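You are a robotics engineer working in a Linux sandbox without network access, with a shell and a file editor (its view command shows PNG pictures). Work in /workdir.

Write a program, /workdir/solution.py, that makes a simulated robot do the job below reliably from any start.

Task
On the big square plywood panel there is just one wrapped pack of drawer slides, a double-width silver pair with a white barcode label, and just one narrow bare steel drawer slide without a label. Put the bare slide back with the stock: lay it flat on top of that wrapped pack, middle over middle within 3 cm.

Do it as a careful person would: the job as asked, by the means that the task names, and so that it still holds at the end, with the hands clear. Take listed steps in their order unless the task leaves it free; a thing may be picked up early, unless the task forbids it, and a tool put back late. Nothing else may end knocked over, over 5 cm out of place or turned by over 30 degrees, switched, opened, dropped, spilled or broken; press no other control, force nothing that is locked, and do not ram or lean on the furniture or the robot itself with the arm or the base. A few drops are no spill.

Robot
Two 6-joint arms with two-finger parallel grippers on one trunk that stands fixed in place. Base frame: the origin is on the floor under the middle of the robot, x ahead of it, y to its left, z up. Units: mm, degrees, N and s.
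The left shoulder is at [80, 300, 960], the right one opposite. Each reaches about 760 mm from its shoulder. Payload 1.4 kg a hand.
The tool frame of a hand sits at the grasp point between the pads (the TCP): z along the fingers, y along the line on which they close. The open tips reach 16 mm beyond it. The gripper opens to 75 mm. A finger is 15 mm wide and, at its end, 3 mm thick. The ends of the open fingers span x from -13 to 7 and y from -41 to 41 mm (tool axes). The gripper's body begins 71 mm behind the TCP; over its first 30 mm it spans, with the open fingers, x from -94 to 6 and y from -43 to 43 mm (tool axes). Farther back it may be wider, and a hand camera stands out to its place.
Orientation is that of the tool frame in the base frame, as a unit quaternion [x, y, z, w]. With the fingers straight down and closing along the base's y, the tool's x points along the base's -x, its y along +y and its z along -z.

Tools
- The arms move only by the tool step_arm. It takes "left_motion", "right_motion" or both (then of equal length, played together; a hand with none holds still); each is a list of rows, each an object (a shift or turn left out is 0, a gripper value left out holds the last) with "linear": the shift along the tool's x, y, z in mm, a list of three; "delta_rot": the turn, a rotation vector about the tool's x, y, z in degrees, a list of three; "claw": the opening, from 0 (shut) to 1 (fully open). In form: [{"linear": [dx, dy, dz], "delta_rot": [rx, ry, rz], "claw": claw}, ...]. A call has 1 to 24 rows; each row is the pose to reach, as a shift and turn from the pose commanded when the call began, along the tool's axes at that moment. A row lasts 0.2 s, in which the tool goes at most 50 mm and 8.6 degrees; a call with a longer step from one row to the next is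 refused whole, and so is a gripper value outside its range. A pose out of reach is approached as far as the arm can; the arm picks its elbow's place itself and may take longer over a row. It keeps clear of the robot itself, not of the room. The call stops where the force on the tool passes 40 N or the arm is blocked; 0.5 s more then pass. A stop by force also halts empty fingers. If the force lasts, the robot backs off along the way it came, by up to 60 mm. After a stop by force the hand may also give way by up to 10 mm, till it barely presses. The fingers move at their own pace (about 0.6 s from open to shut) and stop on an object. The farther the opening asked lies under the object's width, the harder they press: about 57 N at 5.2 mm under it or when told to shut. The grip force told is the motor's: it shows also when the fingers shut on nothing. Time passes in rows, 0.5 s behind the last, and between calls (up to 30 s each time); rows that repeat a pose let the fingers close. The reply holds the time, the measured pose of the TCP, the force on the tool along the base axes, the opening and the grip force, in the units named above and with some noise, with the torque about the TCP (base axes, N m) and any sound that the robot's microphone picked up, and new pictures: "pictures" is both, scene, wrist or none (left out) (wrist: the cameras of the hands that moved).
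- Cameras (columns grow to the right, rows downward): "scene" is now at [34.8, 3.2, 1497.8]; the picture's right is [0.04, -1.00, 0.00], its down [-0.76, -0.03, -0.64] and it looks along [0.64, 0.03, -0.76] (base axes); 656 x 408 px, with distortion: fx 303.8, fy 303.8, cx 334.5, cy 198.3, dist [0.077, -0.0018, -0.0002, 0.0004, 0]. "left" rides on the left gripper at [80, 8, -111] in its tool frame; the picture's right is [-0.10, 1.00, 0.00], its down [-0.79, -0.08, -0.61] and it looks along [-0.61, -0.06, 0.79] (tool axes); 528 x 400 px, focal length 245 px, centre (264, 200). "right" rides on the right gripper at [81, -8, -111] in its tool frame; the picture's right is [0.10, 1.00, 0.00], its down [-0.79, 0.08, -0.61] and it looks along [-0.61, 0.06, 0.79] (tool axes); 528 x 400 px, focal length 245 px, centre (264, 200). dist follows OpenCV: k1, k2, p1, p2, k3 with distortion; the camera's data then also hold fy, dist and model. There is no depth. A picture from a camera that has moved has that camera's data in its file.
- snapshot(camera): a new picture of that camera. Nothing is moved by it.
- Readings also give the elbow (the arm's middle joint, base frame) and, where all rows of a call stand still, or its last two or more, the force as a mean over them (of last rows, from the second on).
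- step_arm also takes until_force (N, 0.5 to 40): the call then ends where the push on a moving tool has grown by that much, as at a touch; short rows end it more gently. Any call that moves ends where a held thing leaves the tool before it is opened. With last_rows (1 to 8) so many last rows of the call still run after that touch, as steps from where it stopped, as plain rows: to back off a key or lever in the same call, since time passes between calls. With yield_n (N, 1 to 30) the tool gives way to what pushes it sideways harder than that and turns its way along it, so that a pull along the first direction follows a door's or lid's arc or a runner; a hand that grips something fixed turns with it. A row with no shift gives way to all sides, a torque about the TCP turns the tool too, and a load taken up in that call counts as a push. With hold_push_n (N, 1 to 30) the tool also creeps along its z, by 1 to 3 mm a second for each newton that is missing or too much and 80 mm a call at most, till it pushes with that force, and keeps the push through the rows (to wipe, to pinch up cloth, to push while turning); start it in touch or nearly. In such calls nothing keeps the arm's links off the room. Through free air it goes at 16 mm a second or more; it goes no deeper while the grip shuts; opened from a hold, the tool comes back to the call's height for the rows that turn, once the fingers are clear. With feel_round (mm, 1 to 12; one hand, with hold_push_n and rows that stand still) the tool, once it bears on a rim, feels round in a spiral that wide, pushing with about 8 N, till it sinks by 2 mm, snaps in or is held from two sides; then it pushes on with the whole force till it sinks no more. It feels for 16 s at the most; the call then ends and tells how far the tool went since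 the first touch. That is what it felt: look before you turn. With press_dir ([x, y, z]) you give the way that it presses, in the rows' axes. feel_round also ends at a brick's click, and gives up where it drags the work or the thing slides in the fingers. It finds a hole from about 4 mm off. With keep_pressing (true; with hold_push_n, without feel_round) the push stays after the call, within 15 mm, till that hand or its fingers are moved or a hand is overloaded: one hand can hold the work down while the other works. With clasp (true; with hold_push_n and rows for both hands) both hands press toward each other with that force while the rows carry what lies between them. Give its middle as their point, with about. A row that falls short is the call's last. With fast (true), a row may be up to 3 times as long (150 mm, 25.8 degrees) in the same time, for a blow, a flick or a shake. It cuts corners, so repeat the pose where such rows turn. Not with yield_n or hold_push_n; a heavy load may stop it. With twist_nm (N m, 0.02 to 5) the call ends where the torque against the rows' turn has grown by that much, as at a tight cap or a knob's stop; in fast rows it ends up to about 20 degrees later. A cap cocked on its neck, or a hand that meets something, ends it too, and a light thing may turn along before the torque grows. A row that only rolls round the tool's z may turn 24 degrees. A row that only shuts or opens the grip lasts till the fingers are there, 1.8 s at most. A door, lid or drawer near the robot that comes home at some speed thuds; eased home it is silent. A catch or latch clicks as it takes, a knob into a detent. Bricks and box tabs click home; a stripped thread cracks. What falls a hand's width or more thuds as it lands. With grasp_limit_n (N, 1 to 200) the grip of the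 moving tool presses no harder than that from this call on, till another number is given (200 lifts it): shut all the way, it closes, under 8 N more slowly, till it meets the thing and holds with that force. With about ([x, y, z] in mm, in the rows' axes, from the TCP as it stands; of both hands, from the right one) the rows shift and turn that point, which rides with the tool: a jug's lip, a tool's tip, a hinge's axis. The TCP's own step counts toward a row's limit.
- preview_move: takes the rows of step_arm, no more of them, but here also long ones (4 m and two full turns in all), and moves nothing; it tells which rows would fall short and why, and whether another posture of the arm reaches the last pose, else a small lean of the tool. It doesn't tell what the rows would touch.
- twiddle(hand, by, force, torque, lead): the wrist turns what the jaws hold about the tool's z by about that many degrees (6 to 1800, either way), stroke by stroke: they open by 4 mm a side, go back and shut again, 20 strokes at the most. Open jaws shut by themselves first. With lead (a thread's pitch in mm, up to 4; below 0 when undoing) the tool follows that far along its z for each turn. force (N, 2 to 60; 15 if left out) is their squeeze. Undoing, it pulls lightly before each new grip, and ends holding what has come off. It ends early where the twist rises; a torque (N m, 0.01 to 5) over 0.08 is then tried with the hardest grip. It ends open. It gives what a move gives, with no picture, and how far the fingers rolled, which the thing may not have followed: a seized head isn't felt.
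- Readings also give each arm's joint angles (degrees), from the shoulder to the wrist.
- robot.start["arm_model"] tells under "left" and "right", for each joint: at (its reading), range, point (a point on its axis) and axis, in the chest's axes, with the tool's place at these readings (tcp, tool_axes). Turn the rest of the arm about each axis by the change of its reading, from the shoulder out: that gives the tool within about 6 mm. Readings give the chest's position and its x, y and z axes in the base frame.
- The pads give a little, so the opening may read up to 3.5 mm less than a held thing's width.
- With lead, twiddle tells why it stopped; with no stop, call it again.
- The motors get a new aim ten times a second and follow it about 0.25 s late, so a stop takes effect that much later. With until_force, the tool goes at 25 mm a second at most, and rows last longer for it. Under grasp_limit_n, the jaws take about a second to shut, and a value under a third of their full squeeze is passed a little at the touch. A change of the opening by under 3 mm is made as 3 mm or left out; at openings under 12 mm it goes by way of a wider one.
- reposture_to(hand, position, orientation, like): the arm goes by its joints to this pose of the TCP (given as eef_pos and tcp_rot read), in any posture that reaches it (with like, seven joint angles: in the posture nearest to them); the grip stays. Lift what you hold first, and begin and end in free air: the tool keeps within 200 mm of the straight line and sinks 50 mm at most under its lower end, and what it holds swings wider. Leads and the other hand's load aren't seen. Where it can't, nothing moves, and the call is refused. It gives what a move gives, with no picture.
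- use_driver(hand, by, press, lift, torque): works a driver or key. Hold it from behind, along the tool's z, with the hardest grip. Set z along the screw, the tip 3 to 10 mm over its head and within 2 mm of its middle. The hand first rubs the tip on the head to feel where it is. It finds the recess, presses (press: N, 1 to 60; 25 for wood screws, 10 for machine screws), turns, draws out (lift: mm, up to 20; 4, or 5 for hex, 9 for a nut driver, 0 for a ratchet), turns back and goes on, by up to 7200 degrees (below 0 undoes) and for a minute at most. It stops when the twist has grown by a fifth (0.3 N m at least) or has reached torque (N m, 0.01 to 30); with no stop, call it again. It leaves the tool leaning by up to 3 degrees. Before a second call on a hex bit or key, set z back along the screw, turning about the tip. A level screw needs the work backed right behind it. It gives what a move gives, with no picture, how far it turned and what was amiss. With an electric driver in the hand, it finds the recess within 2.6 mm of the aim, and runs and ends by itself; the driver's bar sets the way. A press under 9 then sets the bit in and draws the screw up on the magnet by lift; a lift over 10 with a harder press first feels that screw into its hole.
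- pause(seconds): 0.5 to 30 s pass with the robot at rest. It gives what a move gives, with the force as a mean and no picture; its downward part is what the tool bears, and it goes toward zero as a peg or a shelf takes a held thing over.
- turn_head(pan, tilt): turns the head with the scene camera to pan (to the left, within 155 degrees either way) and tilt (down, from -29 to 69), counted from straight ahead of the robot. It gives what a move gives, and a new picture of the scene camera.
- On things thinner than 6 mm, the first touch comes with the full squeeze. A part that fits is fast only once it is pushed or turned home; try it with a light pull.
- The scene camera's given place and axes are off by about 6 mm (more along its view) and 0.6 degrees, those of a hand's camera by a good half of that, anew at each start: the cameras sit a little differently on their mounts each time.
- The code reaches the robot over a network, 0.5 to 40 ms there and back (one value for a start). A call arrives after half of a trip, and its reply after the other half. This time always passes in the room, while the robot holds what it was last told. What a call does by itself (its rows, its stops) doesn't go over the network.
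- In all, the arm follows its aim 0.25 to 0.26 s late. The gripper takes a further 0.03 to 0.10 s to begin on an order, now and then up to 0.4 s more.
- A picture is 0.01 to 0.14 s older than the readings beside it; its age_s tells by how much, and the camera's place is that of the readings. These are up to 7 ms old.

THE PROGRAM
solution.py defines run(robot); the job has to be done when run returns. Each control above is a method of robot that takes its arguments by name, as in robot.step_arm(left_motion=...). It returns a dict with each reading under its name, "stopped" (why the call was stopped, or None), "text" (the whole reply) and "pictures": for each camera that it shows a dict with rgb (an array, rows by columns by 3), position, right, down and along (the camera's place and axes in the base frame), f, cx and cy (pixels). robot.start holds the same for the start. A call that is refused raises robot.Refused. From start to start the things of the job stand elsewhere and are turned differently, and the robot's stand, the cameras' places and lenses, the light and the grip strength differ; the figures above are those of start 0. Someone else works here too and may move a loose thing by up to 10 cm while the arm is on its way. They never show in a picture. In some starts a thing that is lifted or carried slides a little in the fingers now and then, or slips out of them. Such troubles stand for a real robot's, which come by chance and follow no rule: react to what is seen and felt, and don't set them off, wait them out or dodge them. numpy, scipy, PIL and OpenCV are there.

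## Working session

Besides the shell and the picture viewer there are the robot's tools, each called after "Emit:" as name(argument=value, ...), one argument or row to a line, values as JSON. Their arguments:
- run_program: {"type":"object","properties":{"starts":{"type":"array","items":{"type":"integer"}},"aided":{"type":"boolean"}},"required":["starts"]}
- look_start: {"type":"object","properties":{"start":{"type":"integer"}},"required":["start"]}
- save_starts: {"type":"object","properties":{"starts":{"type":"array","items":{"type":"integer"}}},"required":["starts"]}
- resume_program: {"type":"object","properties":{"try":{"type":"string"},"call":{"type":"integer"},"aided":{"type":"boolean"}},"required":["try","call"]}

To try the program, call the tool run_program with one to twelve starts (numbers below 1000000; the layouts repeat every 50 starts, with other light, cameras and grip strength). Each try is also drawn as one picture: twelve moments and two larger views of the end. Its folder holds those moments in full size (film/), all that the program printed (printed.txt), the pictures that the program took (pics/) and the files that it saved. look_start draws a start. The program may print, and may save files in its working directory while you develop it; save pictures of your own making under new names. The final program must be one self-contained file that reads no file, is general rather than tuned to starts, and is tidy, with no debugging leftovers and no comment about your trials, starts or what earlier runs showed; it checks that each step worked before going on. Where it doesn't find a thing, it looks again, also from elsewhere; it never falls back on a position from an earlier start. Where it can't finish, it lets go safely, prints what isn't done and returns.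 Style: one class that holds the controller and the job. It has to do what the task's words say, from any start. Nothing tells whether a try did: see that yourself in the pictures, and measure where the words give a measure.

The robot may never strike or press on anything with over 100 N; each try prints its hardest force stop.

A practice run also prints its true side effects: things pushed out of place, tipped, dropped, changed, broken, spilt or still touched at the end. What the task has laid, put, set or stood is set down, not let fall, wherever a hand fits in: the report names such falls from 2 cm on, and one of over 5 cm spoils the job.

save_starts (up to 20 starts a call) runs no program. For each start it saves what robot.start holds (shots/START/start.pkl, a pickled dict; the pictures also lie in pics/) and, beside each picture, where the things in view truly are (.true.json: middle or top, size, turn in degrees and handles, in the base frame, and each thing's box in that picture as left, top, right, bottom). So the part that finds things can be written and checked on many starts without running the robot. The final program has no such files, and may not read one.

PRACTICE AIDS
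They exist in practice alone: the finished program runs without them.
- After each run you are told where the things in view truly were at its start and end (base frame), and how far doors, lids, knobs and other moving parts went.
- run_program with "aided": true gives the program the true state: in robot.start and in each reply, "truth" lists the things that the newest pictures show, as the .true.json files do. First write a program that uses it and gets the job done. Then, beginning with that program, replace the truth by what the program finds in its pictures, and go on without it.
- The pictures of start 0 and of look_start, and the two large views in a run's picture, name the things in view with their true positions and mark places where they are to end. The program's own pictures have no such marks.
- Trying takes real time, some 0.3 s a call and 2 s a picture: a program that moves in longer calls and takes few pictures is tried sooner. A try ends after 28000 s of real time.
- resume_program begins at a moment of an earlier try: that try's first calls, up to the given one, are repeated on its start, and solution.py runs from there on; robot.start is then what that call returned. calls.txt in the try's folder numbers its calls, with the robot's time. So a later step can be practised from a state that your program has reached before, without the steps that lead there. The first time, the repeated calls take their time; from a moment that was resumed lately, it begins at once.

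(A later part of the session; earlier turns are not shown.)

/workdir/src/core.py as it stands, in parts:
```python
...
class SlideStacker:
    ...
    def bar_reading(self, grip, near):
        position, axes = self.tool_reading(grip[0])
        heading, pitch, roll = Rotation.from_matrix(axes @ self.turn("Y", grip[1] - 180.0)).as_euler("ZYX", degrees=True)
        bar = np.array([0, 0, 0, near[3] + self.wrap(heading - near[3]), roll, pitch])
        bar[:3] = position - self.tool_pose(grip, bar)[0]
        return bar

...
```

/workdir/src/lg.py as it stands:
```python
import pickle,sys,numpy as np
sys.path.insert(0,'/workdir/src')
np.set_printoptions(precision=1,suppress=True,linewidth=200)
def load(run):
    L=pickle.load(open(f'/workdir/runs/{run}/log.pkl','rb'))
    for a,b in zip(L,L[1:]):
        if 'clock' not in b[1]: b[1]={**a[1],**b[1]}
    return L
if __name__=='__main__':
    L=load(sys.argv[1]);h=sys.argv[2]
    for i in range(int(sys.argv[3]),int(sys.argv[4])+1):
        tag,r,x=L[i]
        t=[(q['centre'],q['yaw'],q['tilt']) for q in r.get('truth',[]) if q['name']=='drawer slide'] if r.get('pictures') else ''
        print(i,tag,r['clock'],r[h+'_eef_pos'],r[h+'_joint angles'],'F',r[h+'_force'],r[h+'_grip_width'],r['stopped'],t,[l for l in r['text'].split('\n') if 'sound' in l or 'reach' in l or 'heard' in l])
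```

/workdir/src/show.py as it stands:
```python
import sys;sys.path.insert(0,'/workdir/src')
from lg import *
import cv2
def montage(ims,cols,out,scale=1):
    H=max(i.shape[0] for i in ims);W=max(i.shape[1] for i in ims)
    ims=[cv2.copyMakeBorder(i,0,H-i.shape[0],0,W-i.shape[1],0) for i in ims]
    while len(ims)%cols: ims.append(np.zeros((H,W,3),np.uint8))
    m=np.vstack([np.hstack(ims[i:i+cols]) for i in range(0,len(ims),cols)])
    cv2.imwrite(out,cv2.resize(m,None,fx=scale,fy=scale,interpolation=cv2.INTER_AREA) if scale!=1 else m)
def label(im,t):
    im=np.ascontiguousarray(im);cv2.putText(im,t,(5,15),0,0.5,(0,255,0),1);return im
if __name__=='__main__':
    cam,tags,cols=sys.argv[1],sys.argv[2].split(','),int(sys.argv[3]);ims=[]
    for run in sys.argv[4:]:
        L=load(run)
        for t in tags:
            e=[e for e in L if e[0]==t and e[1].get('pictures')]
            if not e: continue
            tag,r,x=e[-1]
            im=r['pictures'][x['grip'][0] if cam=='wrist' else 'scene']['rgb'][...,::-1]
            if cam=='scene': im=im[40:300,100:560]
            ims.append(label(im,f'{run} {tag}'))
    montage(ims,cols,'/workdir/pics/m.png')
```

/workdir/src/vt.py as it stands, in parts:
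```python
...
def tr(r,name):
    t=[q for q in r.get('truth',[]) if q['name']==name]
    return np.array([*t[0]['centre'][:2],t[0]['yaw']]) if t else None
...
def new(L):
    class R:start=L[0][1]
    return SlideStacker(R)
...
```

Emit:
run_program(
  starts=[68,52,53,71,72,74,84,62],
  aided=true,
)

```text
start 68: the program ran to its end; ended at 154 s after 81 calls; force stops 0; side effects: none; picture: runs/017_start68/film.png
truly, at the start (base frame, mm): drawer slide middle [422.0, -39.0, 938.0], turned 90.0 degrees; wrapped drawer slide pack middle [564.0, -2.0, 939.0], turned 91.0 degrees; slide middle rail middle [422.0, -39.0, 936.0], slid to -0.0 (shut 0.0, open 240.0); tape measure middle [600.0, -400.0, 965.0], turned 90.0 degrees; slide inner rail middle [422.0, -44.0, 942.0], slid to -0.0 (shut 0.0, open 240.0)
truly, at the end (base frame, mm): drawer slide middle [557.0, 2.0, 953.0], turned 93.0 degrees; wrapped drawer slide pack middle [564.0, -2.0, 939.0], turned 91.0 degrees; tape measure middle [600.0, -400.0, 965.0], turned 90.0 degrees
truly, parts that move: slide middle rail slides from 0 (shut) to 240 (open) mm: -0 at the start, -0 to -0 on the way, 0 at the end; slide inner rail slides from 0 (shut) to 240 (open) mm: -0 at the start, -0 to -0 on the way, 0 at the end
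S [433 -31 932 90] m0.78 e105 gap 70 miss [-143 -38] TRUE [-142 -37] z938 t0 yaw-1 abs[11 7]
 plan 21.0 lay ('left', 35, 0) 0 [576   6 -88  22] 
 hover n0 w[-3  0]/0.90
FORCED DROP at 75 72 z 991.0
Trying again: forced
S [502 -6 932 91] m0.96 e174 gap 5 miss [-74 -13] TRUE [-80 -15] z938 t0 yaw0 abs[18 10]
 plan inf DRAG [-40.  -1.]
 hover n0 w[-3  0]/0.96
S [482 -9 932 92] m0.75 e155 gap 22 miss [-93 -15] TRUE [-92 -14] z938 t0 yaw1 abs[10 6]
 plan 50.0 shift ('left', -15, 160) 0 [462  10  92   0] DRAG [-25.  -1.]
 hover n0 w[-13   0]/1.12
S [462 12 932 94] m0.74 e135 gap 31 miss [-114  5] TRUE [-112  6] z938 t0 yaw3 abs[10 8]
 plan 21.0 lay ('left', 35, 0) 0 [576   6 -88  22] DRAG [-14.9  -1.3]
 hover n0 w[-4  0]/0.99
 over n0 foot 977 z 995
S [568  8 947 92] m0.89 e241 gap 0 miss [-7 1] TRUE [-7 4] z953 t0 yaw2 abs[11 6]
Done: the slide lies on the pack, 8 mm from its middle.

start 52: the program ran to its end; ended at 399 s after 190 calls; force stops 0; side effects: none; picture: runs/017_start52/film.png
truly, at the start (base frame, mm): drawer slide middle [540.0, -64.0, 938.0], turned 90.0 degrees; wrapped drawer slide pack middle [756.0, 86.0, 939.0], turned -99.0 degrees; slide inner rail middle [540.0, -69.0, 942.0], slid to 0.0 (shut 0.0, open 240.0); slide middle rail middle [540.0, -64.0, 936.0], slid to -0.0 (shut 0.0, open 240.0); tape measure middle [800.0, -400.0, 965.0], turned 90.0 degrees
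truly, at the end (base frame, mm): drawer slide middle [739.0, 94.0, 953.0], turned 80.0 degrees; wrapped drawer slide pack middle [755.0, 86.0, 939.0], turned -99.0 degrees
truly, parts that move: slide inner rail slides from 0 (shut) to 240 (open) mm: 0 at the start, 0 to 0.1 on the way, 0 at the end; slide middle rail slides from 0 (shut) to 240 (open) mm: -0 at the start, -0 to -0 on the way, 0 at the end
S [552 -59 932 89] m0.71 e15 gap 114 miss [-223 -146] TRUE [-216 -150] z938 t0 yaw9 abs[12 4]
 plan 139.0 shift ('right', -30, 160) 8 [552 100 -90   4] 
 hover n0 w[-16   0]/0.84
S [564 99 932 87] m0.58 e27 gap 114 miss [-211  12] TRUE [-210  12] z938 t0 yaw7 abs[18 1]
 plan 148.0 shift ('right', -30, 225) 4 [566 139 -92   4] 
 hover n0 w[-17   0]/1.04
Trying again: stopped in row 9 (right hand): the held thing left the tool; the commanded pose is now the measured one
S [572 101 932 88] m0.51 e35 gap 98 miss [-203  13] TRUE [-203  12] z938 t0 yaw8 abs[19 3]
 plan 174.0 lay ('left', 35, 0) 11 [775  87 -99  66] 
 hover n0 w[-18   0]/0.90
FORCED DROP at 0 0 z 1010.0
Trying again: forced
S [754 91 947 82] m0.84 e218 gap 0 miss [-20  3] TRUE [-23  0] z953 t0 yaw2 abs[21 5]
 plan inf DRAG [-128.9   16.8]
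 hover n0 w[-18   0]/0.84
S [712 93 932 79] m0.96 e175 gap 0 miss [-62  5] TRUE [-61  6] z948 t29 yaw0 abs[18 1]
 plan inf DRAG [-127.8   24. ]
 hover n0 w[-18   0]/0.96
S [687 97 932 85] m0.62 e151 gap 0 miss [-87  9] TRUE [-88 11] z938 t0 yaw2 abs[20 0]
 plan inf DRAG [-119.5   10.4]
 hover n0 w[-28   1]/0.63
S [552 111 932 78] m0.34 e15 gap 145 miss [-222  23] TRUE [-217  22] z938 t0 yaw-2 abs[14 3]
 plan 137.0 shift ('right', 35, -225) 0 [552 213  78   0] 
 hover n0 w[-6 -3]/0.92
Trying again: stopped in row 8 (right hand): the held thing left the tool; the commanded pose is now the measured one
S [577 194 932 75] m0.35 e41 gap 127 miss [-197 106] TRUE [-194 107] z938 t0 yaw-4 abs[16 1]
 plan 168.0 shift ('right', 35, -225) 0 [578 276  75  -8] DRAG [-9.7  2.5]
 hover n0 w[-3 -4]/0.87
S [587 276 932 74] m0.29 e50 gap 137 miss [-188 188] TRUE [-179 189] z938 t0 yaw-6 abs[11 1]
 plan 157.0 shift ('left', -30, 0) 8 [ 583  339 -105    4] DRAG [-19.3   5.2]
 hover n0 w[-16  -1]/1.00
S [562 278 932 73] m0.25 e26 gap 157 miss [-212 190] TRUE [-207 195] z938 t0 yaw-6 abs[14 -2]
 plan 91.0 lay ('left', 20, 0) -8 [775  87  80 -66] 
 hover n0 w[-20   0]/0.83
 over n0 foot 982 z 1007
S [761 95 947 79] m0.87 e224 gap 0 miss [-14  7] TRUE [-16  8] z953 t0 yaw-1 abs[22 1]
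Done: the slide lies on the pack, 16 mm from its middle.

start 53: the program ran to its end; ended at 386 s after 187 calls; force stops 0; side effects: none; picture: runs/017_start53/film.png
truly, at the start (base frame, mm): drawer slide middle [526.0, -129.0, 938.0], turned 90.0 degrees; wrapped drawer slide pack middle [763.0, -21.0, 939.0], turned -80.0 degrees; slide inner rail middle [526.0, -134.0, 942.0], slid to -0.0 (shut 0.0, open 240.0); slide middle rail middle [526.0, -129.0, 936.0], slid to 0.0 (shut 0.0, open 240.0)
truly, at the end (base frame, mm): drawer slide middle [766.0, -13.0, 953.0], turned 99.0 degrees; wrapped drawer slide pack middle [766.0, -21.0, 939.0], turned -80.0 degrees
truly, parts that move: slide inner rail slides from 0 (shut) to 240 (open) mm: -0 at the start, -0 to -0 on the way, 0 at the end; slide middle rail slides from 0 (shut) to 240 (open) mm: 0 at the start, 0 to 0 on the way, 0 at the end
S [519 -132 932  89] m0.59 e58 gap 139 miss [-236 -106] TRUE [-237 -108] z938 t0 yaw-10 abs[-6 -3]
 plan 70.0 lay ('right', 30, 0) -4 [755 -25  99 -64] DRAG [-25.    0.2]
 hover n0 w[6 0]/0.83
FORCED DROP at 50 50 z 997.0
Trying again: forced
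S [663 -50 932 93] m0.69 e202 gap 4 miss [-94 -25] TRUE [-89 -27] z938 t0 yaw-4 abs[-12 -2]
 plan inf DRAG [-129.7   -8.4]
 hover n0 w[11  0]/0.73
S [544 -59 932 104] m0.57 e83 gap 124 miss [-212 -33] TRUE [-213 -36] z938 t0 yaw5 abs[-7 -2]
 plan 118.0 shift ('left', 20, -195) 0 [511 -88 -75   0] DRAG [-53.2 -14.1]
 hover n0 w[ 4 -2]/0.78
S [517 -85 932 107] m0.60 e56 gap 145 miss [-239 -59] TRUE [-239 -59] z938 t0 yaw7 abs[-8 -5]
 plan 94.0 lay ('right', -10, 0) 8 [757 -25 -80  66] DRAG [-23.9  -7.4]
 hover n0 w[8 0]/0.76
S [491 -93 932 110] m0.48 e30 gap 160 miss [-266 -67] TRUE [-267 -68] z938 t0 yaw11 abs[-6 -4]
 plan 84.0 lay ('right', -5, 0) 8 [757 -25 -80  66] 
 hover n0 w[ 7 -1]/0.92
 over n0 foot 969 z 996
S [737 -34 947 97] m0.87 e276 gap 0 miss [-20 -9] TRUE [-21 -8] z953 t0 yaw-3 abs[-6 -5]
 plan inf DRAG [-129.   -15.9]
 hover n0 w[ 7 -1]/0.87
S [606 -57 932 98] m0.56 e145 gap 80 miss [-151 -32] TRUE [-154 -32] z938 t0 yaw-1 abs[-5 -4]
 plan 142.0 shift ('left', 35, -225) 8 [ 509 -152  -81    0] DRAG [-113.8  -16.7]
 hover n0 w[ 2 -1]/0.68
S [489 -77 932 93] m0.76 e28 gap 178 miss [-268 -52] TRUE [-269 -50] z938 t0 yaw-6 abs[-7 -6]
 plan 78.0 lay ('right', 30, 0) 0 [770 -19  99 -68] 
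 hover n0 w[ 9 -1]/0.88
Trying again: stopped in row 7 (right hand): the held thing left the tool; the commanded pose is now the measured one
S [590 -62 932 91] m0.54 e129 gap 68 miss [-167 -37] TRUE [-171 -35] z938 t0 yaw-8 abs[-4 -6]
 plan 137.0 shift ('left', -30, 225) -8 [ 522 -124   91    0] DRAG [-100.    -2.6]
 hover n0 w[ 3 -1]/0.77
S [486 -61 932 96] m0.70 e25 gap 191 miss [-271 -36] TRUE [-272 -36] z938 t0 yaw-3 abs[-7 -4]
 plan 79.0 lay ('right', 25, 0) -4 [770 -19  99 -68] 
 hover n0 w[8 0]/0.80
 over n0 foot 976 z 1007
S [757 -21 947 99] m0.63 e296 gap 0 miss [0 3] TRUE [0 8] z953 t0 yaw-1 abs[-8 -8]
Done: the slide lies on the pack, 3 mm from its middle.

start 71: the program ran to its end; ended at 93 s after 41 calls; force stops 0; side effects: none; picture: runs/017_start71/film.png
truly, at the start (base frame, mm): drawer slide middle [406.0, -135.0, 938.0], turned 90.0 degrees; wrapped drawer slide pack middle [575.0, 276.0, 939.0], turned -93.0 degrees; slide inner rail middle [406.0, -140.0, 942.0], slid to -0.0 (shut 0.0, open 240.0); slide middle rail middle [406.0, -135.0, 936.0], slid to 0.0 (shut 0.0, open 240.0); tape measure middle [600.0, -300.0, 965.0], turned 90.0 degrees
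truly, at the end (base frame, mm): drawer slide middle [573.0, 264.0, 953.0], turned 89.0 degrees; wrapped drawer slide pack middle [575.0, 276.0, 939.0], turned -93.0 degrees
truly, parts that move: slide inner rail slides from 0 (shut) to 240 (open) mm: -0 at the start, -0 to -0 on the way, 0 at the end; slide middle rail slides from 0 (shut) to 240 (open) mm: 0 at the start, 0 to 0 on the way, 0 at the end
S [414 -133 932  90] m0.79 e86 gap 89 miss [-168 -404] TRUE [-169 -411] z938 t0 yaw3 abs[8 1]
 plan 26.0 lay ('left', 35, 0) 4 [582 271 -92  20] 
 hover n0 w[-3  0]/0.79
Trying again: stopped in row 12 (left hand): the held thing left the tool; the commanded pose is now the measured one
S [420 -129 932  90] m0.78 e93 gap 81 miss [-161 -400] TRUE [-162 -406] z938 t0 yaw3 abs[7 0]
 plan 28.0 lay ('left', 35, 0) 4 [582 271 -92  20] 
 hover n0 w[-2  0]/0.72
 over n0 foot 968 z 984
S [580 262 947 88] m0.92 e258 gap 0 miss [-2 -8] TRUE [-2 -12] z953 t0 yaw2 abs[7 -1]
Done: the slide lies on the pack, 9 mm from its middle.

start 72: the program ran to its end; ended at 612 s after 291 calls; force stops 1, the hardest at 40 N; side effects: none; picture: runs/017_start72/film.png
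truly, at the start (base frame, mm): drawer slide middle [366.0, -124.0, 938.0], turned 90.0 degrees; wrapped drawer slide pack middle [627.0, 158.0, 939.0], turned 114.0 degrees; slide inner rail middle [366.0, -129.0, 942.0], slid to -0.0 (shut 0.0, open 240.0); tape measure middle [600.0, -400.0, 965.0], turned 90.0 degrees; slide middle rail middle [366.0, -124.0, 936.0], slid to -0.0 (shut 0.0, open 240.0)
truly, at the end (base frame, mm): drawer slide middle [617.0, 151.0, 953.0], turned 113.0 degrees; wrapped drawer slide pack middle [628.0, 158.0, 939.0], turned 114.0 degrees; tape measure middle [600.0, -400.0, 965.0], turned 90.0 degrees
truly, parts that move: slide inner rail slides from 0 (shut) to 240 (open) mm: -0 at the start, -0 to 0.1 on the way, 0 at the end; slide middle rail slides from 0 (shut) to 240 (open) mm: -0 at the start, -0 to 0.1 on the way, 0 at the end
plan inf DRAG [-72.6 -33.7]
 hover n0 w[-4  0]/0.85
S [562 127 932 114] m0.85 e247 gap 1 miss [-62 -31] TRUE [-61 -31] z946 t23 yaw0 abs[-4 0]
 plan inf DRAG [-72.5 -33.8]
 hover n0 w[-4  0]/0.85
Trying again: stopped in row 6 (left hand): the force on the tool passed its limit at 40 N (the readings are from after the stop); the commanded pose is now the measured one
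S [562 126 932 114] m0.84 e247 gap 1 miss [-63 -32] TRUE [-61 -31] z946 t22 yaw0 abs[-4 0]
 plan inf DRAG [-72.5 -33.8]
 hover n0 w[-4  0]/0.84
S [560 127 932 114] m0.83 e245 gap 2 miss [-64 -31] TRUE [-62 -32] z946 t22 yaw0 abs[-5 1]
 plan inf DRAG [-72.6 -33.7]
 hover n0 w[-4  0]/0.83
S [559 126 932 115] m0.81 e244 gap 4 miss [-66 -32] TRUE [-64 -33] z946 t21 yaw0 abs[-4 1]
 plan inf DRAG [-72.4 -34. ]
 hover n0 w[-4  0]/0.81
S [558 126 932 115] m0.79 e243 gap 5 miss [-67 -31] TRUE [-65 -33] z946 t20 yaw0 abs[-4 1]
 plan inf DRAG [-67.9 -31.8]
 hover n0 w[-4  0]/0.79
S [558 123 932 115] m0.79 e243 gap 6 miss [-66 -34] TRUE [-65 -33] z946 t20 yaw0 abs[-4 -1]
 plan inf DRAG [-67.9 -31.8]
 hover n0 w[-4  0]/0.79
S [560 128 932 115] m0.95 e245 gap 2 miss [-64 -30] TRUE [-66 -34] z938 t0 yaw0 abs[-1 4]
 plan inf DRAG [-72.5 -33.9]
 hover n0 w[-4  0]/0.95
S [560 124 932 115] m0.95 e245 gap 3 miss [-64 -34] TRUE [-68 -35] z938 t0 yaw0 abs[0 1]
 plan inf DRAG [-72.3 -34.2]
 hover n0 w[-4  0]/0.95
S [558 123 932 115] m0.95 e243 gap 5 miss [-66 -35] TRUE [-69 -36] z938 t0 yaw0 abs[0 1]
 plan inf DRAG [-72.3 -34.3]
 hover n0 w[-4  0]/0.95
S [554 122 932 115] m0.95 e239 gap 7 miss [-70 -36] TRUE [-73 -38] z938 t0 yaw1 abs[0 2]
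 plan inf DRAG [-67.5 -32.7]
 hover n0 w[1 3]/0.90
S [541 112 932 115] m0.55 e226 gap 23 miss [-83 -45] TRUE [-84 -43] z938 t0 yaw1 abs[-2 -2]
 plan 46.0 shift ('left', 15, -110) 0 [532  86 -64   0] DRAG [-54.1 -25.9]
 hover n0 w[2 3]/1.07
S [534 91 932 116] m0.56 e218 gap 37 miss [-90 -67] TRUE [-94 -68] z938 t0 yaw1 abs[0 1]
 plan 18.0 lay ('left', 35, 0) 0 [625 158 -64  18] DRAG [-44.9 -22.1]
 hover n0 w[-4  1]/0.94
Trying again: stopped in row 11 (left hand): the held thing left the tool; the commanded pose is now the measured one
S [533 94 932 116] m0.58 e218 gap 34 miss [-91 -63] TRUE [-95 -65] z938 t0 yaw2 abs[0 1]
 plan 18.0 lay ('left', 35, 0) 0 [625 158 -64  18] DRAG [-44.7 -22.4]
 hover n0 w[-3  1]/0.93
 over n0 foot 964 z 986
S [616 149 947 114] m0.93 e302 gap 0 miss [-8 -9] TRUE [-11 -7] z953 t0 yaw-1 abs[0 -1]
Done: the slide lies on the pack, 13 mm from its middle.

start 74: the program ran to its end; ended at 125 s after 62 calls; force stops 0; side effects: none; picture: runs/017_start74/film.png
truly, at the start (base frame, mm): drawer slide middle [417.0, -85.0, 938.0], turned 90.0 degrees; wrapped drawer slide pack middle [612.0, 129.0, 939.0], turned 77.0 degrees; tape measure middle [600.0, -400.0, 965.0], turned 90.0 degrees; slide middle rail middle [417.0, -85.0, 936.0], slid to -0.0 (shut 0.0, open 240.0); slide inner rail middle [417.0, -90.0, 942.0], slid to -0.0 (shut 0.0, open 240.0)
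truly, at the end (base frame, mm): drawer slide middle [604.0, 120.0, 953.0], turned 77.0 degrees; wrapped drawer slide pack middle [612.0, 129.0, 939.0], turned 77.0 degrees; tape measure middle [600.0, -400.0, 965.0], turned 90.0 degrees
truly, parts that move: slide middle rail slides from 0 (shut) to 240 (open) mm: -0 at the start, -0 to -0 on the way, 0 at the end; slide inner rail slides from 0 (shut) to 240 (open) mm: -0 at the start, -0 to -0 on the way, 0 at the end
S [419 -86 932 90] m0.70 e97 gap 64 miss [-189 -207] TRUE [-195 -214] z938 t0 yaw13 abs[2 -1]
 plan 25.0 lay ('left', 35, 0) 0 [ 609  121 -103   28] 
 hover n0 w[-3  0]/0.86
FORCED DROP at 40 37 z 980.0
Trying again: forced
S [554 68 947 77] m0.75 e234 gap 0 miss [-54 -53] TRUE [-59 -63] z953 t0 yaw2 abs[1 2]
 plan 63.0 shift ('right', 25, -225) 0 [446  91  77   0] DRAG [-78.2  16.8]
 hover n0 w[15 -4]/0.77
S [468 78 932 78] m0.48 e148 gap 54 miss [-140 -43] TRUE [-146 -48] z938 t0 yaw1 abs[2 -2]
 plan 25.0 lay ('left', -10, 0) -4 [609 121  76 -28] 
 hover n0 w[ 6 -2]/0.83
 over n0 foot 966 z 988
S [600 116 947 76] m0.93 e280 gap 0 miss [-8 -5] TRUE [-8 -9] z953 t0 yaw0 abs[-3 -3]
Done: the slide lies on the pack, 10 mm from its middle.

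start 84: the program ran to its end; ended at 122 s after 64 calls; force stops 0; side effects: none; picture: runs/017_start84/film.png
truly, at the start (base frame, mm): drawer slide middle [369.0, -204.0, 938.0], turned 90.0 degrees; wrapped drawer slide pack middle [515.0, 198.0, 939.0], turned 2.0 degrees; slide inner rail middle [369.0, -209.0, 942.0], slid to 0.0 (shut 0.0, open 240.0); slide middle rail middle [369.0, -204.0, 936.0], slid to 0.0 (shut 0.0, open 240.0); tape measure middle [600.0, -350.0, 965.0], turned 90.0 degrees
truly, at the end (base frame, mm): drawer slide middle [510.0, 195.0, 953.0], turned 0.0 degrees; wrapped drawer slide pack middle [515.0, 198.0, 939.0], turned 2.0 degrees; tape measure middle [600.0, -350.0, 965.0], turned 90.0 degrees
truly, parts that move: slide inner rail slides from 0 (shut) to 240 (open) mm: 0 at the start, 0 to 0 on the way, 0 at the end; slide middle rail slides from 0 (shut) to 240 (open) mm: 0 at the start, 0 to 0 on the way, 0 at the end
S [370 -201 932  89] m0.78 e47 gap 98 miss [-139 -400] TRUE [-146 -402] z938 t0 yaw88 abs[1 2]
 plan 36.0 lay ('right', 35, 0) 0 [510 198   2  44] DRAG [10. -0.]
 hover n0 w[-4  0]/0.87
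FORCED DROP at 80 69 z 989.0
Trying again: forced
S [505 125 932 16] m0.74 e185 gap 0 miss [-4 -73] TRUE [-36 -83] z948 t10 yaw13 abs[26 10]
 plan 34.0 shift ('left', 10, -110) 0 [442  54  16   0] DRAG [  29.4 -100.8]
 hover n0 w[-2 -8]/0.70
S [418 34 932 13] m0.51 e98 gap 45 miss [-91 -163] TRUE [-99 -163] z938 t0 yaw11 abs[2 0]
 plan 1.0 lay ('left', 15, 0) 0 [510 198   2   0] 
 hover n0 w[-3 -4]/0.86
 over n0 foot 980 z 991
S [505 195 947  0] m0.88 e187 gap 0 miss [-4 -3] TRUE [-5 -3] z953 t0 yaw-2 abs[-4 0]
Done: the slide lies on the pack, 5 mm from its middle.

start 62: the program ran to its end; ended at 234 s after 114 calls; force stops 0; side effects: none; picture: runs/017_start62/film.png
truly, at the start (base frame, mm): drawer slide middle [528.0, -111.0, 938.0], turned 90.0 degrees; wrapped drawer slide pack middle [770.0, 136.0, 939.0], turned -124.0 degrees; slide inner rail middle [528.0, -116.0, 942.0], slid to -0.0 (shut 0.0, open 240.0); slide middle rail middle [528.0, -111.0, 936.0], slid to -0.0 (shut 0.0, open 240.0)
truly, at the end (base frame, mm): drawer slide middle [767.0, 134.0, 953.0], turned 56.0 degrees; wrapped drawer slide pack middle [770.0, 136.0, 939.0], turned -124.0 degrees
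truly, parts that move: slide inner rail slides from 0 (shut) to 240 (open) mm: -0 at the start, -0 to -0 on the way, 0 at the end; slide middle rail slides from 0 (shut) to 240 (open) mm: -0 at the start, -0 to -0 on the way, 0 at the end
S [534 -108 932  90] m0.60 e59 gap 37 miss [-234 -246] TRUE [-242 -247] z938 t0 yaw34 abs[6 2]
 plan 140.0 shift ('left', -15, 195) -4 [531 151  90  -8] DRAG [-30.   -0.4]
 hover n0 w[-3  0]/0.97
S [522 152 932 90] m0.57 e53 gap 45 miss [-247  14] TRUE [-250  14] z938 t0 yaw34 abs[2 2]
 plan 81.0 lay ('left', 10, 0) 8 [ 769  137 -122   64] DRAG [-25.   -0.4]
 hover n0 w[-7  0]/0.82
S [492 154 932 88] m0.64 e23 gap 86 miss [-277  16] TRUE [-278  15] z938 t0 yaw31 abs[0 3]
 plan 71.0 lay ('left', 10, 0) 4 [ 769  137 -122   64] 
 hover n0 w[-5  0]/1.11
FORCED DROP at 75 73 z 987.0
Trying again: forced
S [679 136 932 68] m0.75 e210 gap 0 miss [-89  0] TRUE [-94  2] z949 t10 yaw9 abs[3 -1]
 plan inf DRAG [-120.5   48.7]
 hover n0 w[-5  0]/0.75
S [561 186 932 70] m0.40 e93 gap 87 miss [-208  49] TRUE [-209  50] z938 t0 yaw14 abs[0 0]
 plan 90.0 lay ('left', -15, 0) 8 [ 769  137 -122   58] DRAG [-65.9  23.5]
 hover n0 w[-4  0]/0.98
S [488 208 932 71] m0.29 e21 gap 159 miss [-280  71] TRUE [-279  76] z938 t0 yaw15 abs[-2 -3]
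 plan 57.0 lay ('left', -15, 0) 4 [ 769  137 -122   58] 
 hover n0 w[-4  0]/1.07
 over n0 foot 966 z 989
S [762 137 947 57] m0.93 e293 gap 0 miss [-7 0] TRUE [-3 -2] z953 t0 yaw0 abs[-4 3]
Done: the slide lies on the pack, 7 mm from its middle.
```

```bash
cd /workdir/src; head -12 ../runs/017_start72/printed.txt; cat > c9.py <<'EOF'
from vt import *
L=load(sys.argv[1]);j=new(L);n=0
for i,(t,r,x) in enumerate(L):
    if t=='hover' and not x['grip'][3]:
        n+=1
        if n not in eval(sys.argv[2]): continue
        g,b=x['grip'],x['bar'];print('--',i,g,b,tr(r,'drawer slide'))
        for t2,r2,x2 in L[i:i+9]:
            j.reply=r2;print('  ',t2,j.bar_reading(g,b)-b,r2[g[0]+'_force'],r2[g[0]+'_joint angles'],r2['stopped'])
            if t2=='dragged' or r2['stopped']: break
EOF
python c9.py 017_start72 '[1,2,3,9,12]'; python - <<'EOF'
import sys;sys.path.insert(0,'/workdir/src')
from show import *
L=load('017_start72');H=[(r,x) for t,r,x in L if t=='hover' and not x['grip'][3]]
ims=[]
for k in (1,8):
    r,x=H[k];ims+=[r['pictures'][x['grip'][0]]['rgb'][...,::-1],r['pictures']['scene']['rgb'][...,::-1]]
montage(ims,2,'/workdir/pics/m.png',1.2)
EOF
```

```text
S [368 -124 932  90] m0.67 e47 gap 182 miss [-256 -282] TRUE [-261 -282] z938 t0 yaw-24 abs[2 0]
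 plan 18.0 lay ('left', 35, 0) 0 [624 157 -64  18] DRAG [10.   0.1]
 hover n0 w[-6  0]/0.75
Trying again: stopped in row 15 (left hand): the held thing left the tool; the commanded pose is now the measured one
S [520 36 932 104] m0.60 e203 gap 30 miss [-104 -121] TRUE [-109 -121] z938 t0 yaw-11 abs[2 0]
 plan 18.0 lay ('left', 35, 0) 0 [624 157 -64  18] DRAG [-33.9  -8.6]
 hover n0 w[-4  0]/0.82
Trying again: stopped in row 10 (left hand): the held thing left the tool; the commanded pose is now the measured one
S [606 139 947 112] m0.81 e291 gap 0 miss [-18 -18] TRUE [-21 -16] z953 t0 yaw-2 abs[0 -2]
 plan 49.0 lay ('left', 35, 0) 8 [624 158 -64  18] DRAG [-120.   -50.1]
 hover n0 w[-4  0]/0.81
S [562 128 932 114] m0.85 e246 gap 0 miss [-63 -29] TRUE [-61 -31] z947 t23 yaw0 abs[-4 1]
-- 42 ('left', 0, 0, 0.0) [ 606.7  139.6  960.  -106.4   30.     0. ] [606. 142. 112.]
   hover [ 0.2 -0.1 40.   0.1  1.8  0.1] [-11.9, 5.2, -5.1] [21.4, 40.4, 0.0, 50.4, 57.5, 92.8, -85.8] None
   step_arm [-2.4  1.4 11.3 -0.1 -0.4 -0. ] [-2.5, 1.3, -1.3] [21.2, 40.7, 0.0, 55.3, 54.5, 92.4, -85.8] None
   step_arm [-2.2 -1.   3.9 -0.   0.4  0.2] [8.5, -2.6, 5.3] [21.5, 39.8, 0.0, 58.9, 51.0, 92.7, -85.7] None
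   step_arm [-0.2 -0.4  3.3  0.   1.2  0.1] [4.2, -0.6, 5.4] [21.4, 39.3, 0.0, 60.2, 49.4, 92.8, -85.7] None
   step_arm [-0.4 -0.7  3.3  0.   1.2  0.1] [-5.1, 1.2, -0.1] [21.4, 39.4, 0.0, 60.2, 49.4, 92.8, -85.7] None
   step_arm [-0.2 -0.   2.7  0.1  1.   0.1] [-11.5, 4.0, 0.8] [21.4, 39.6, 0.0, 59.9, 49.7, 92.7, -85.6] None
   dragged [-146.1  -54.3  -24.5   -0.2   -4.    -0.1] [5.6, -3.5, 1.0] [36.5, 19.7, 0.0, 93.6, 42.0, 98.5, -71.9] None
-- 57 ('left', 0, 0, 0.0) [562.1 128.9 945.   71.2 -18.    0. ] [567. 127. 114.]
   hover [-0.8  0.2 41.7  0.  -5.7 -0. ] [-11.3, 3.4, -5.0] [13.7, 37.9, 0.0, 53.8, 64.8, 87.9, 85.4] None
   step_arm [-3.8  1.3 12.6  0.2 -0.   0.2] [-11.4, 3.1, -3.7] [13.8, 43.5, 0.0, 48.9, 69.7, 88.3, 85.3] None
   step_arm [-4.3  1.2  8.5  0.  -0.5  0.1] [5.2, -0.9, 8.4] [13.8, 42.3, 0.0, 52.0, 67.3, 88.3, 85.3] None
   step_arm [-4.5  1.2  8.5  0.  -0.3  0.1] [-8.7, 4.2, -0.1] [13.8, 42.5, 0.0, 51.6, 67.6, 88.3, 85.3] None
   step_arm [-4.5  1.6  8.   0.  -0.3 -0.1] [-3.3, 2.2, 4.8] [13.8, 42.5, 0.0, 51.7, 67.6, 88.4, 85.3] None
   step_arm [-83.5 -31.1  -8.7   1.3   0.6  -2. ] [6.8, -1.0, 1.5] [22.0, 25.3, 0.0, 82.1, 55.3, 93.2, 93.6] None
   dragged [-94.7 -38.9  -8.9   1.1   0.9  -2. ] [6.8, -0.5, 2.7] [23.6, 24.0, 0.0, 83.9, 55.2, 93.6, 95.1] None
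-- 71 ('left', 0, 0, 0.0) [562.5 127.  945.   71.  -18.    0. ] [567. 127. 114.]
   hover [-0.2  1.2 43.5 -0.1 -6.2 -0.1] [-5.3, 1.7, -2.0] [13.7, 37.6, 0.0, 53.9, 64.3, 87.9, 85.1] None
   step_arm [-3.6  1.4 12.3  0.2 -0.  -0.1] [1.7, 0.4, 1.2] [14.0, 43.9, 0.0, 48.3, 69.8, 88.6, 85.4] None
   step_arm [-3.   0.6  9.2  0.  -0.9 -0.2] [-6.5, 1.4, 2.8] [14.1, 42.2, 0.0, 52.2, 66.6, 88.6, 85.4] None
   step_arm [-3.1  0.5  9.5  0.  -0.9 -0.1] [-7.6, 2.2, -0.6] [14.1, 42.5, 0.0, 51.7, 67.0, 88.6, 85.4] None
   step_arm [-3.   0.8  9.2  0.  -0.8 -0.2] [4.8, -1.0, 7.5] [14.1, 42.6, 0.0, 51.4, 67.3, 88.7, 85.4] None
   step_arm [-84.6 -33.2  -8.3   1.4   0.4  -2.1] [6.5, -0.5, 3.5] [22.6, 25.4, 0.0, 82.1, 55.2, 93.4, 94.0] None
   dragged [-92.7 -39.5  -8.8   1.2   0.7  -2.1] [7.0, -0.8, 5.3] [23.8, 24.6, 0.0, 83.2, 55.2, 93.8, 95.2] None
-- 157 ('left', 0, 0, 0.0) [ 558.4  123.9  945.  -109.5   18.     0. ] [563. 125. 114.]
   hover [-0.9 -0.8 40.3 -0.2  3.7  0. ] [-7.6, 4.6, -3.1] [24.7, 40.1, 0.0, 49.6, 68.7, 91.8, -85.4] None
   step_arm [-3.5  0.1 15.2 -0.3  0.4 -0.1] [-2.6, 0.5, -0.4] [24.5, 42.9, 0.0, 49.4, 69.5, 91.4, -85.4] None
   step_arm [-3.9 -0.1  8.  -0.3  0.6 -0.1] [-10.0, 3.9, 0.5] [24.5, 41.7, 0.0, 53.2, 66.6, 91.4, -85.4] None
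   step_arm [-4.1 -0.5  8.3 -0.3  0.3 -0.1] [-7.3, 3.3, 0.5] [24.6, 42.1, 0.0, 52.4, 67.2, 91.4, -85.4] None
   step_arm [-4.7 -1.5  7.8 -0.4  0.4 -0.1] [-9.2, 2.9, 1.7] [24.7, 42.2, 0.0, 52.3, 67.3, 91.4, -85.4] None
   step_arm [-83.4 -33.2 -10.3   0.2  -1.6   1.1] [6.0, -2.1, 3.5] [33.7, 29.6, 0.0, 76.3, 58.4, 95.1, -76.3] None
   dragged [-90.1 -39.3 -10.5   0.5  -1.9   1.4] [3.0, 0.6, 1.4] [34.9, 29.6, 0.0, 76.4, 58.9, 95.6, -74.9] None
-- 203 ('left', 0, 0, 0.0) [ 558.4  123.5  945.  -109.5   18.     0. ] [559. 122. 114.]
   hover [-0.5  0.2 37.5 -0.1  3.3 -0.1] [0.6, 0.3, -0.7] [24.5, 40.8, 0.0, 48.9, 69.1, 91.8, -85.2] None
   step_arm [-4.3 -0.6 12.3 -0.2 -0.6 -0. ] [-3.3, 2.5, -0.6] [24.7, 43.8, 0.0, 48.2, 70.6, 91.5, -85.2] None
   step_arm [-4.9 -0.5  2.5 -0.2 -0.6 -0.1] [4.1, -2.2, 6.0] [24.7, 43.0, 0.0, 51.8, 67.8, 91.4, -85.2] None
   step_arm [-4.8  0.4  2.1 -0.1  0.  -0.2] [-5.0, 1.3, 4.2] [24.6, 42.1, 0.0, 53.7, 66.3, 91.4, -85.2] None
   step_arm [-5.2 -0.   2.5 -0.2 -0.1 -0.1] [-10.6, 4.7, -1.6] [24.7, 42.2, 0.0, 53.4, 66.6, 91.4, -85.2] None
   step_arm [-5.2  0.2  1.8 -0.1 -0.5 -0.2] [-6.9, 2.7, 2.2] [24.6, 42.7, 0.0, 52.6, 67.2, 91.4, -85.2] None
   step_arm [-82.6 -35.3 -10.6   0.6  -0.2   1.6] [5.7, -1.8, 2.7] [34.3, 29.1, 0.0, 77.7, 56.5, 96.1, -75.7] None
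   dragged [-93.1 -41.2 -10.6   0.6  -0.5   1.6] [4.8, -1.8, 2.9] [35.7, 28.0, 0.0, 79.2, 56.3, 96.6, -74.2] None
```

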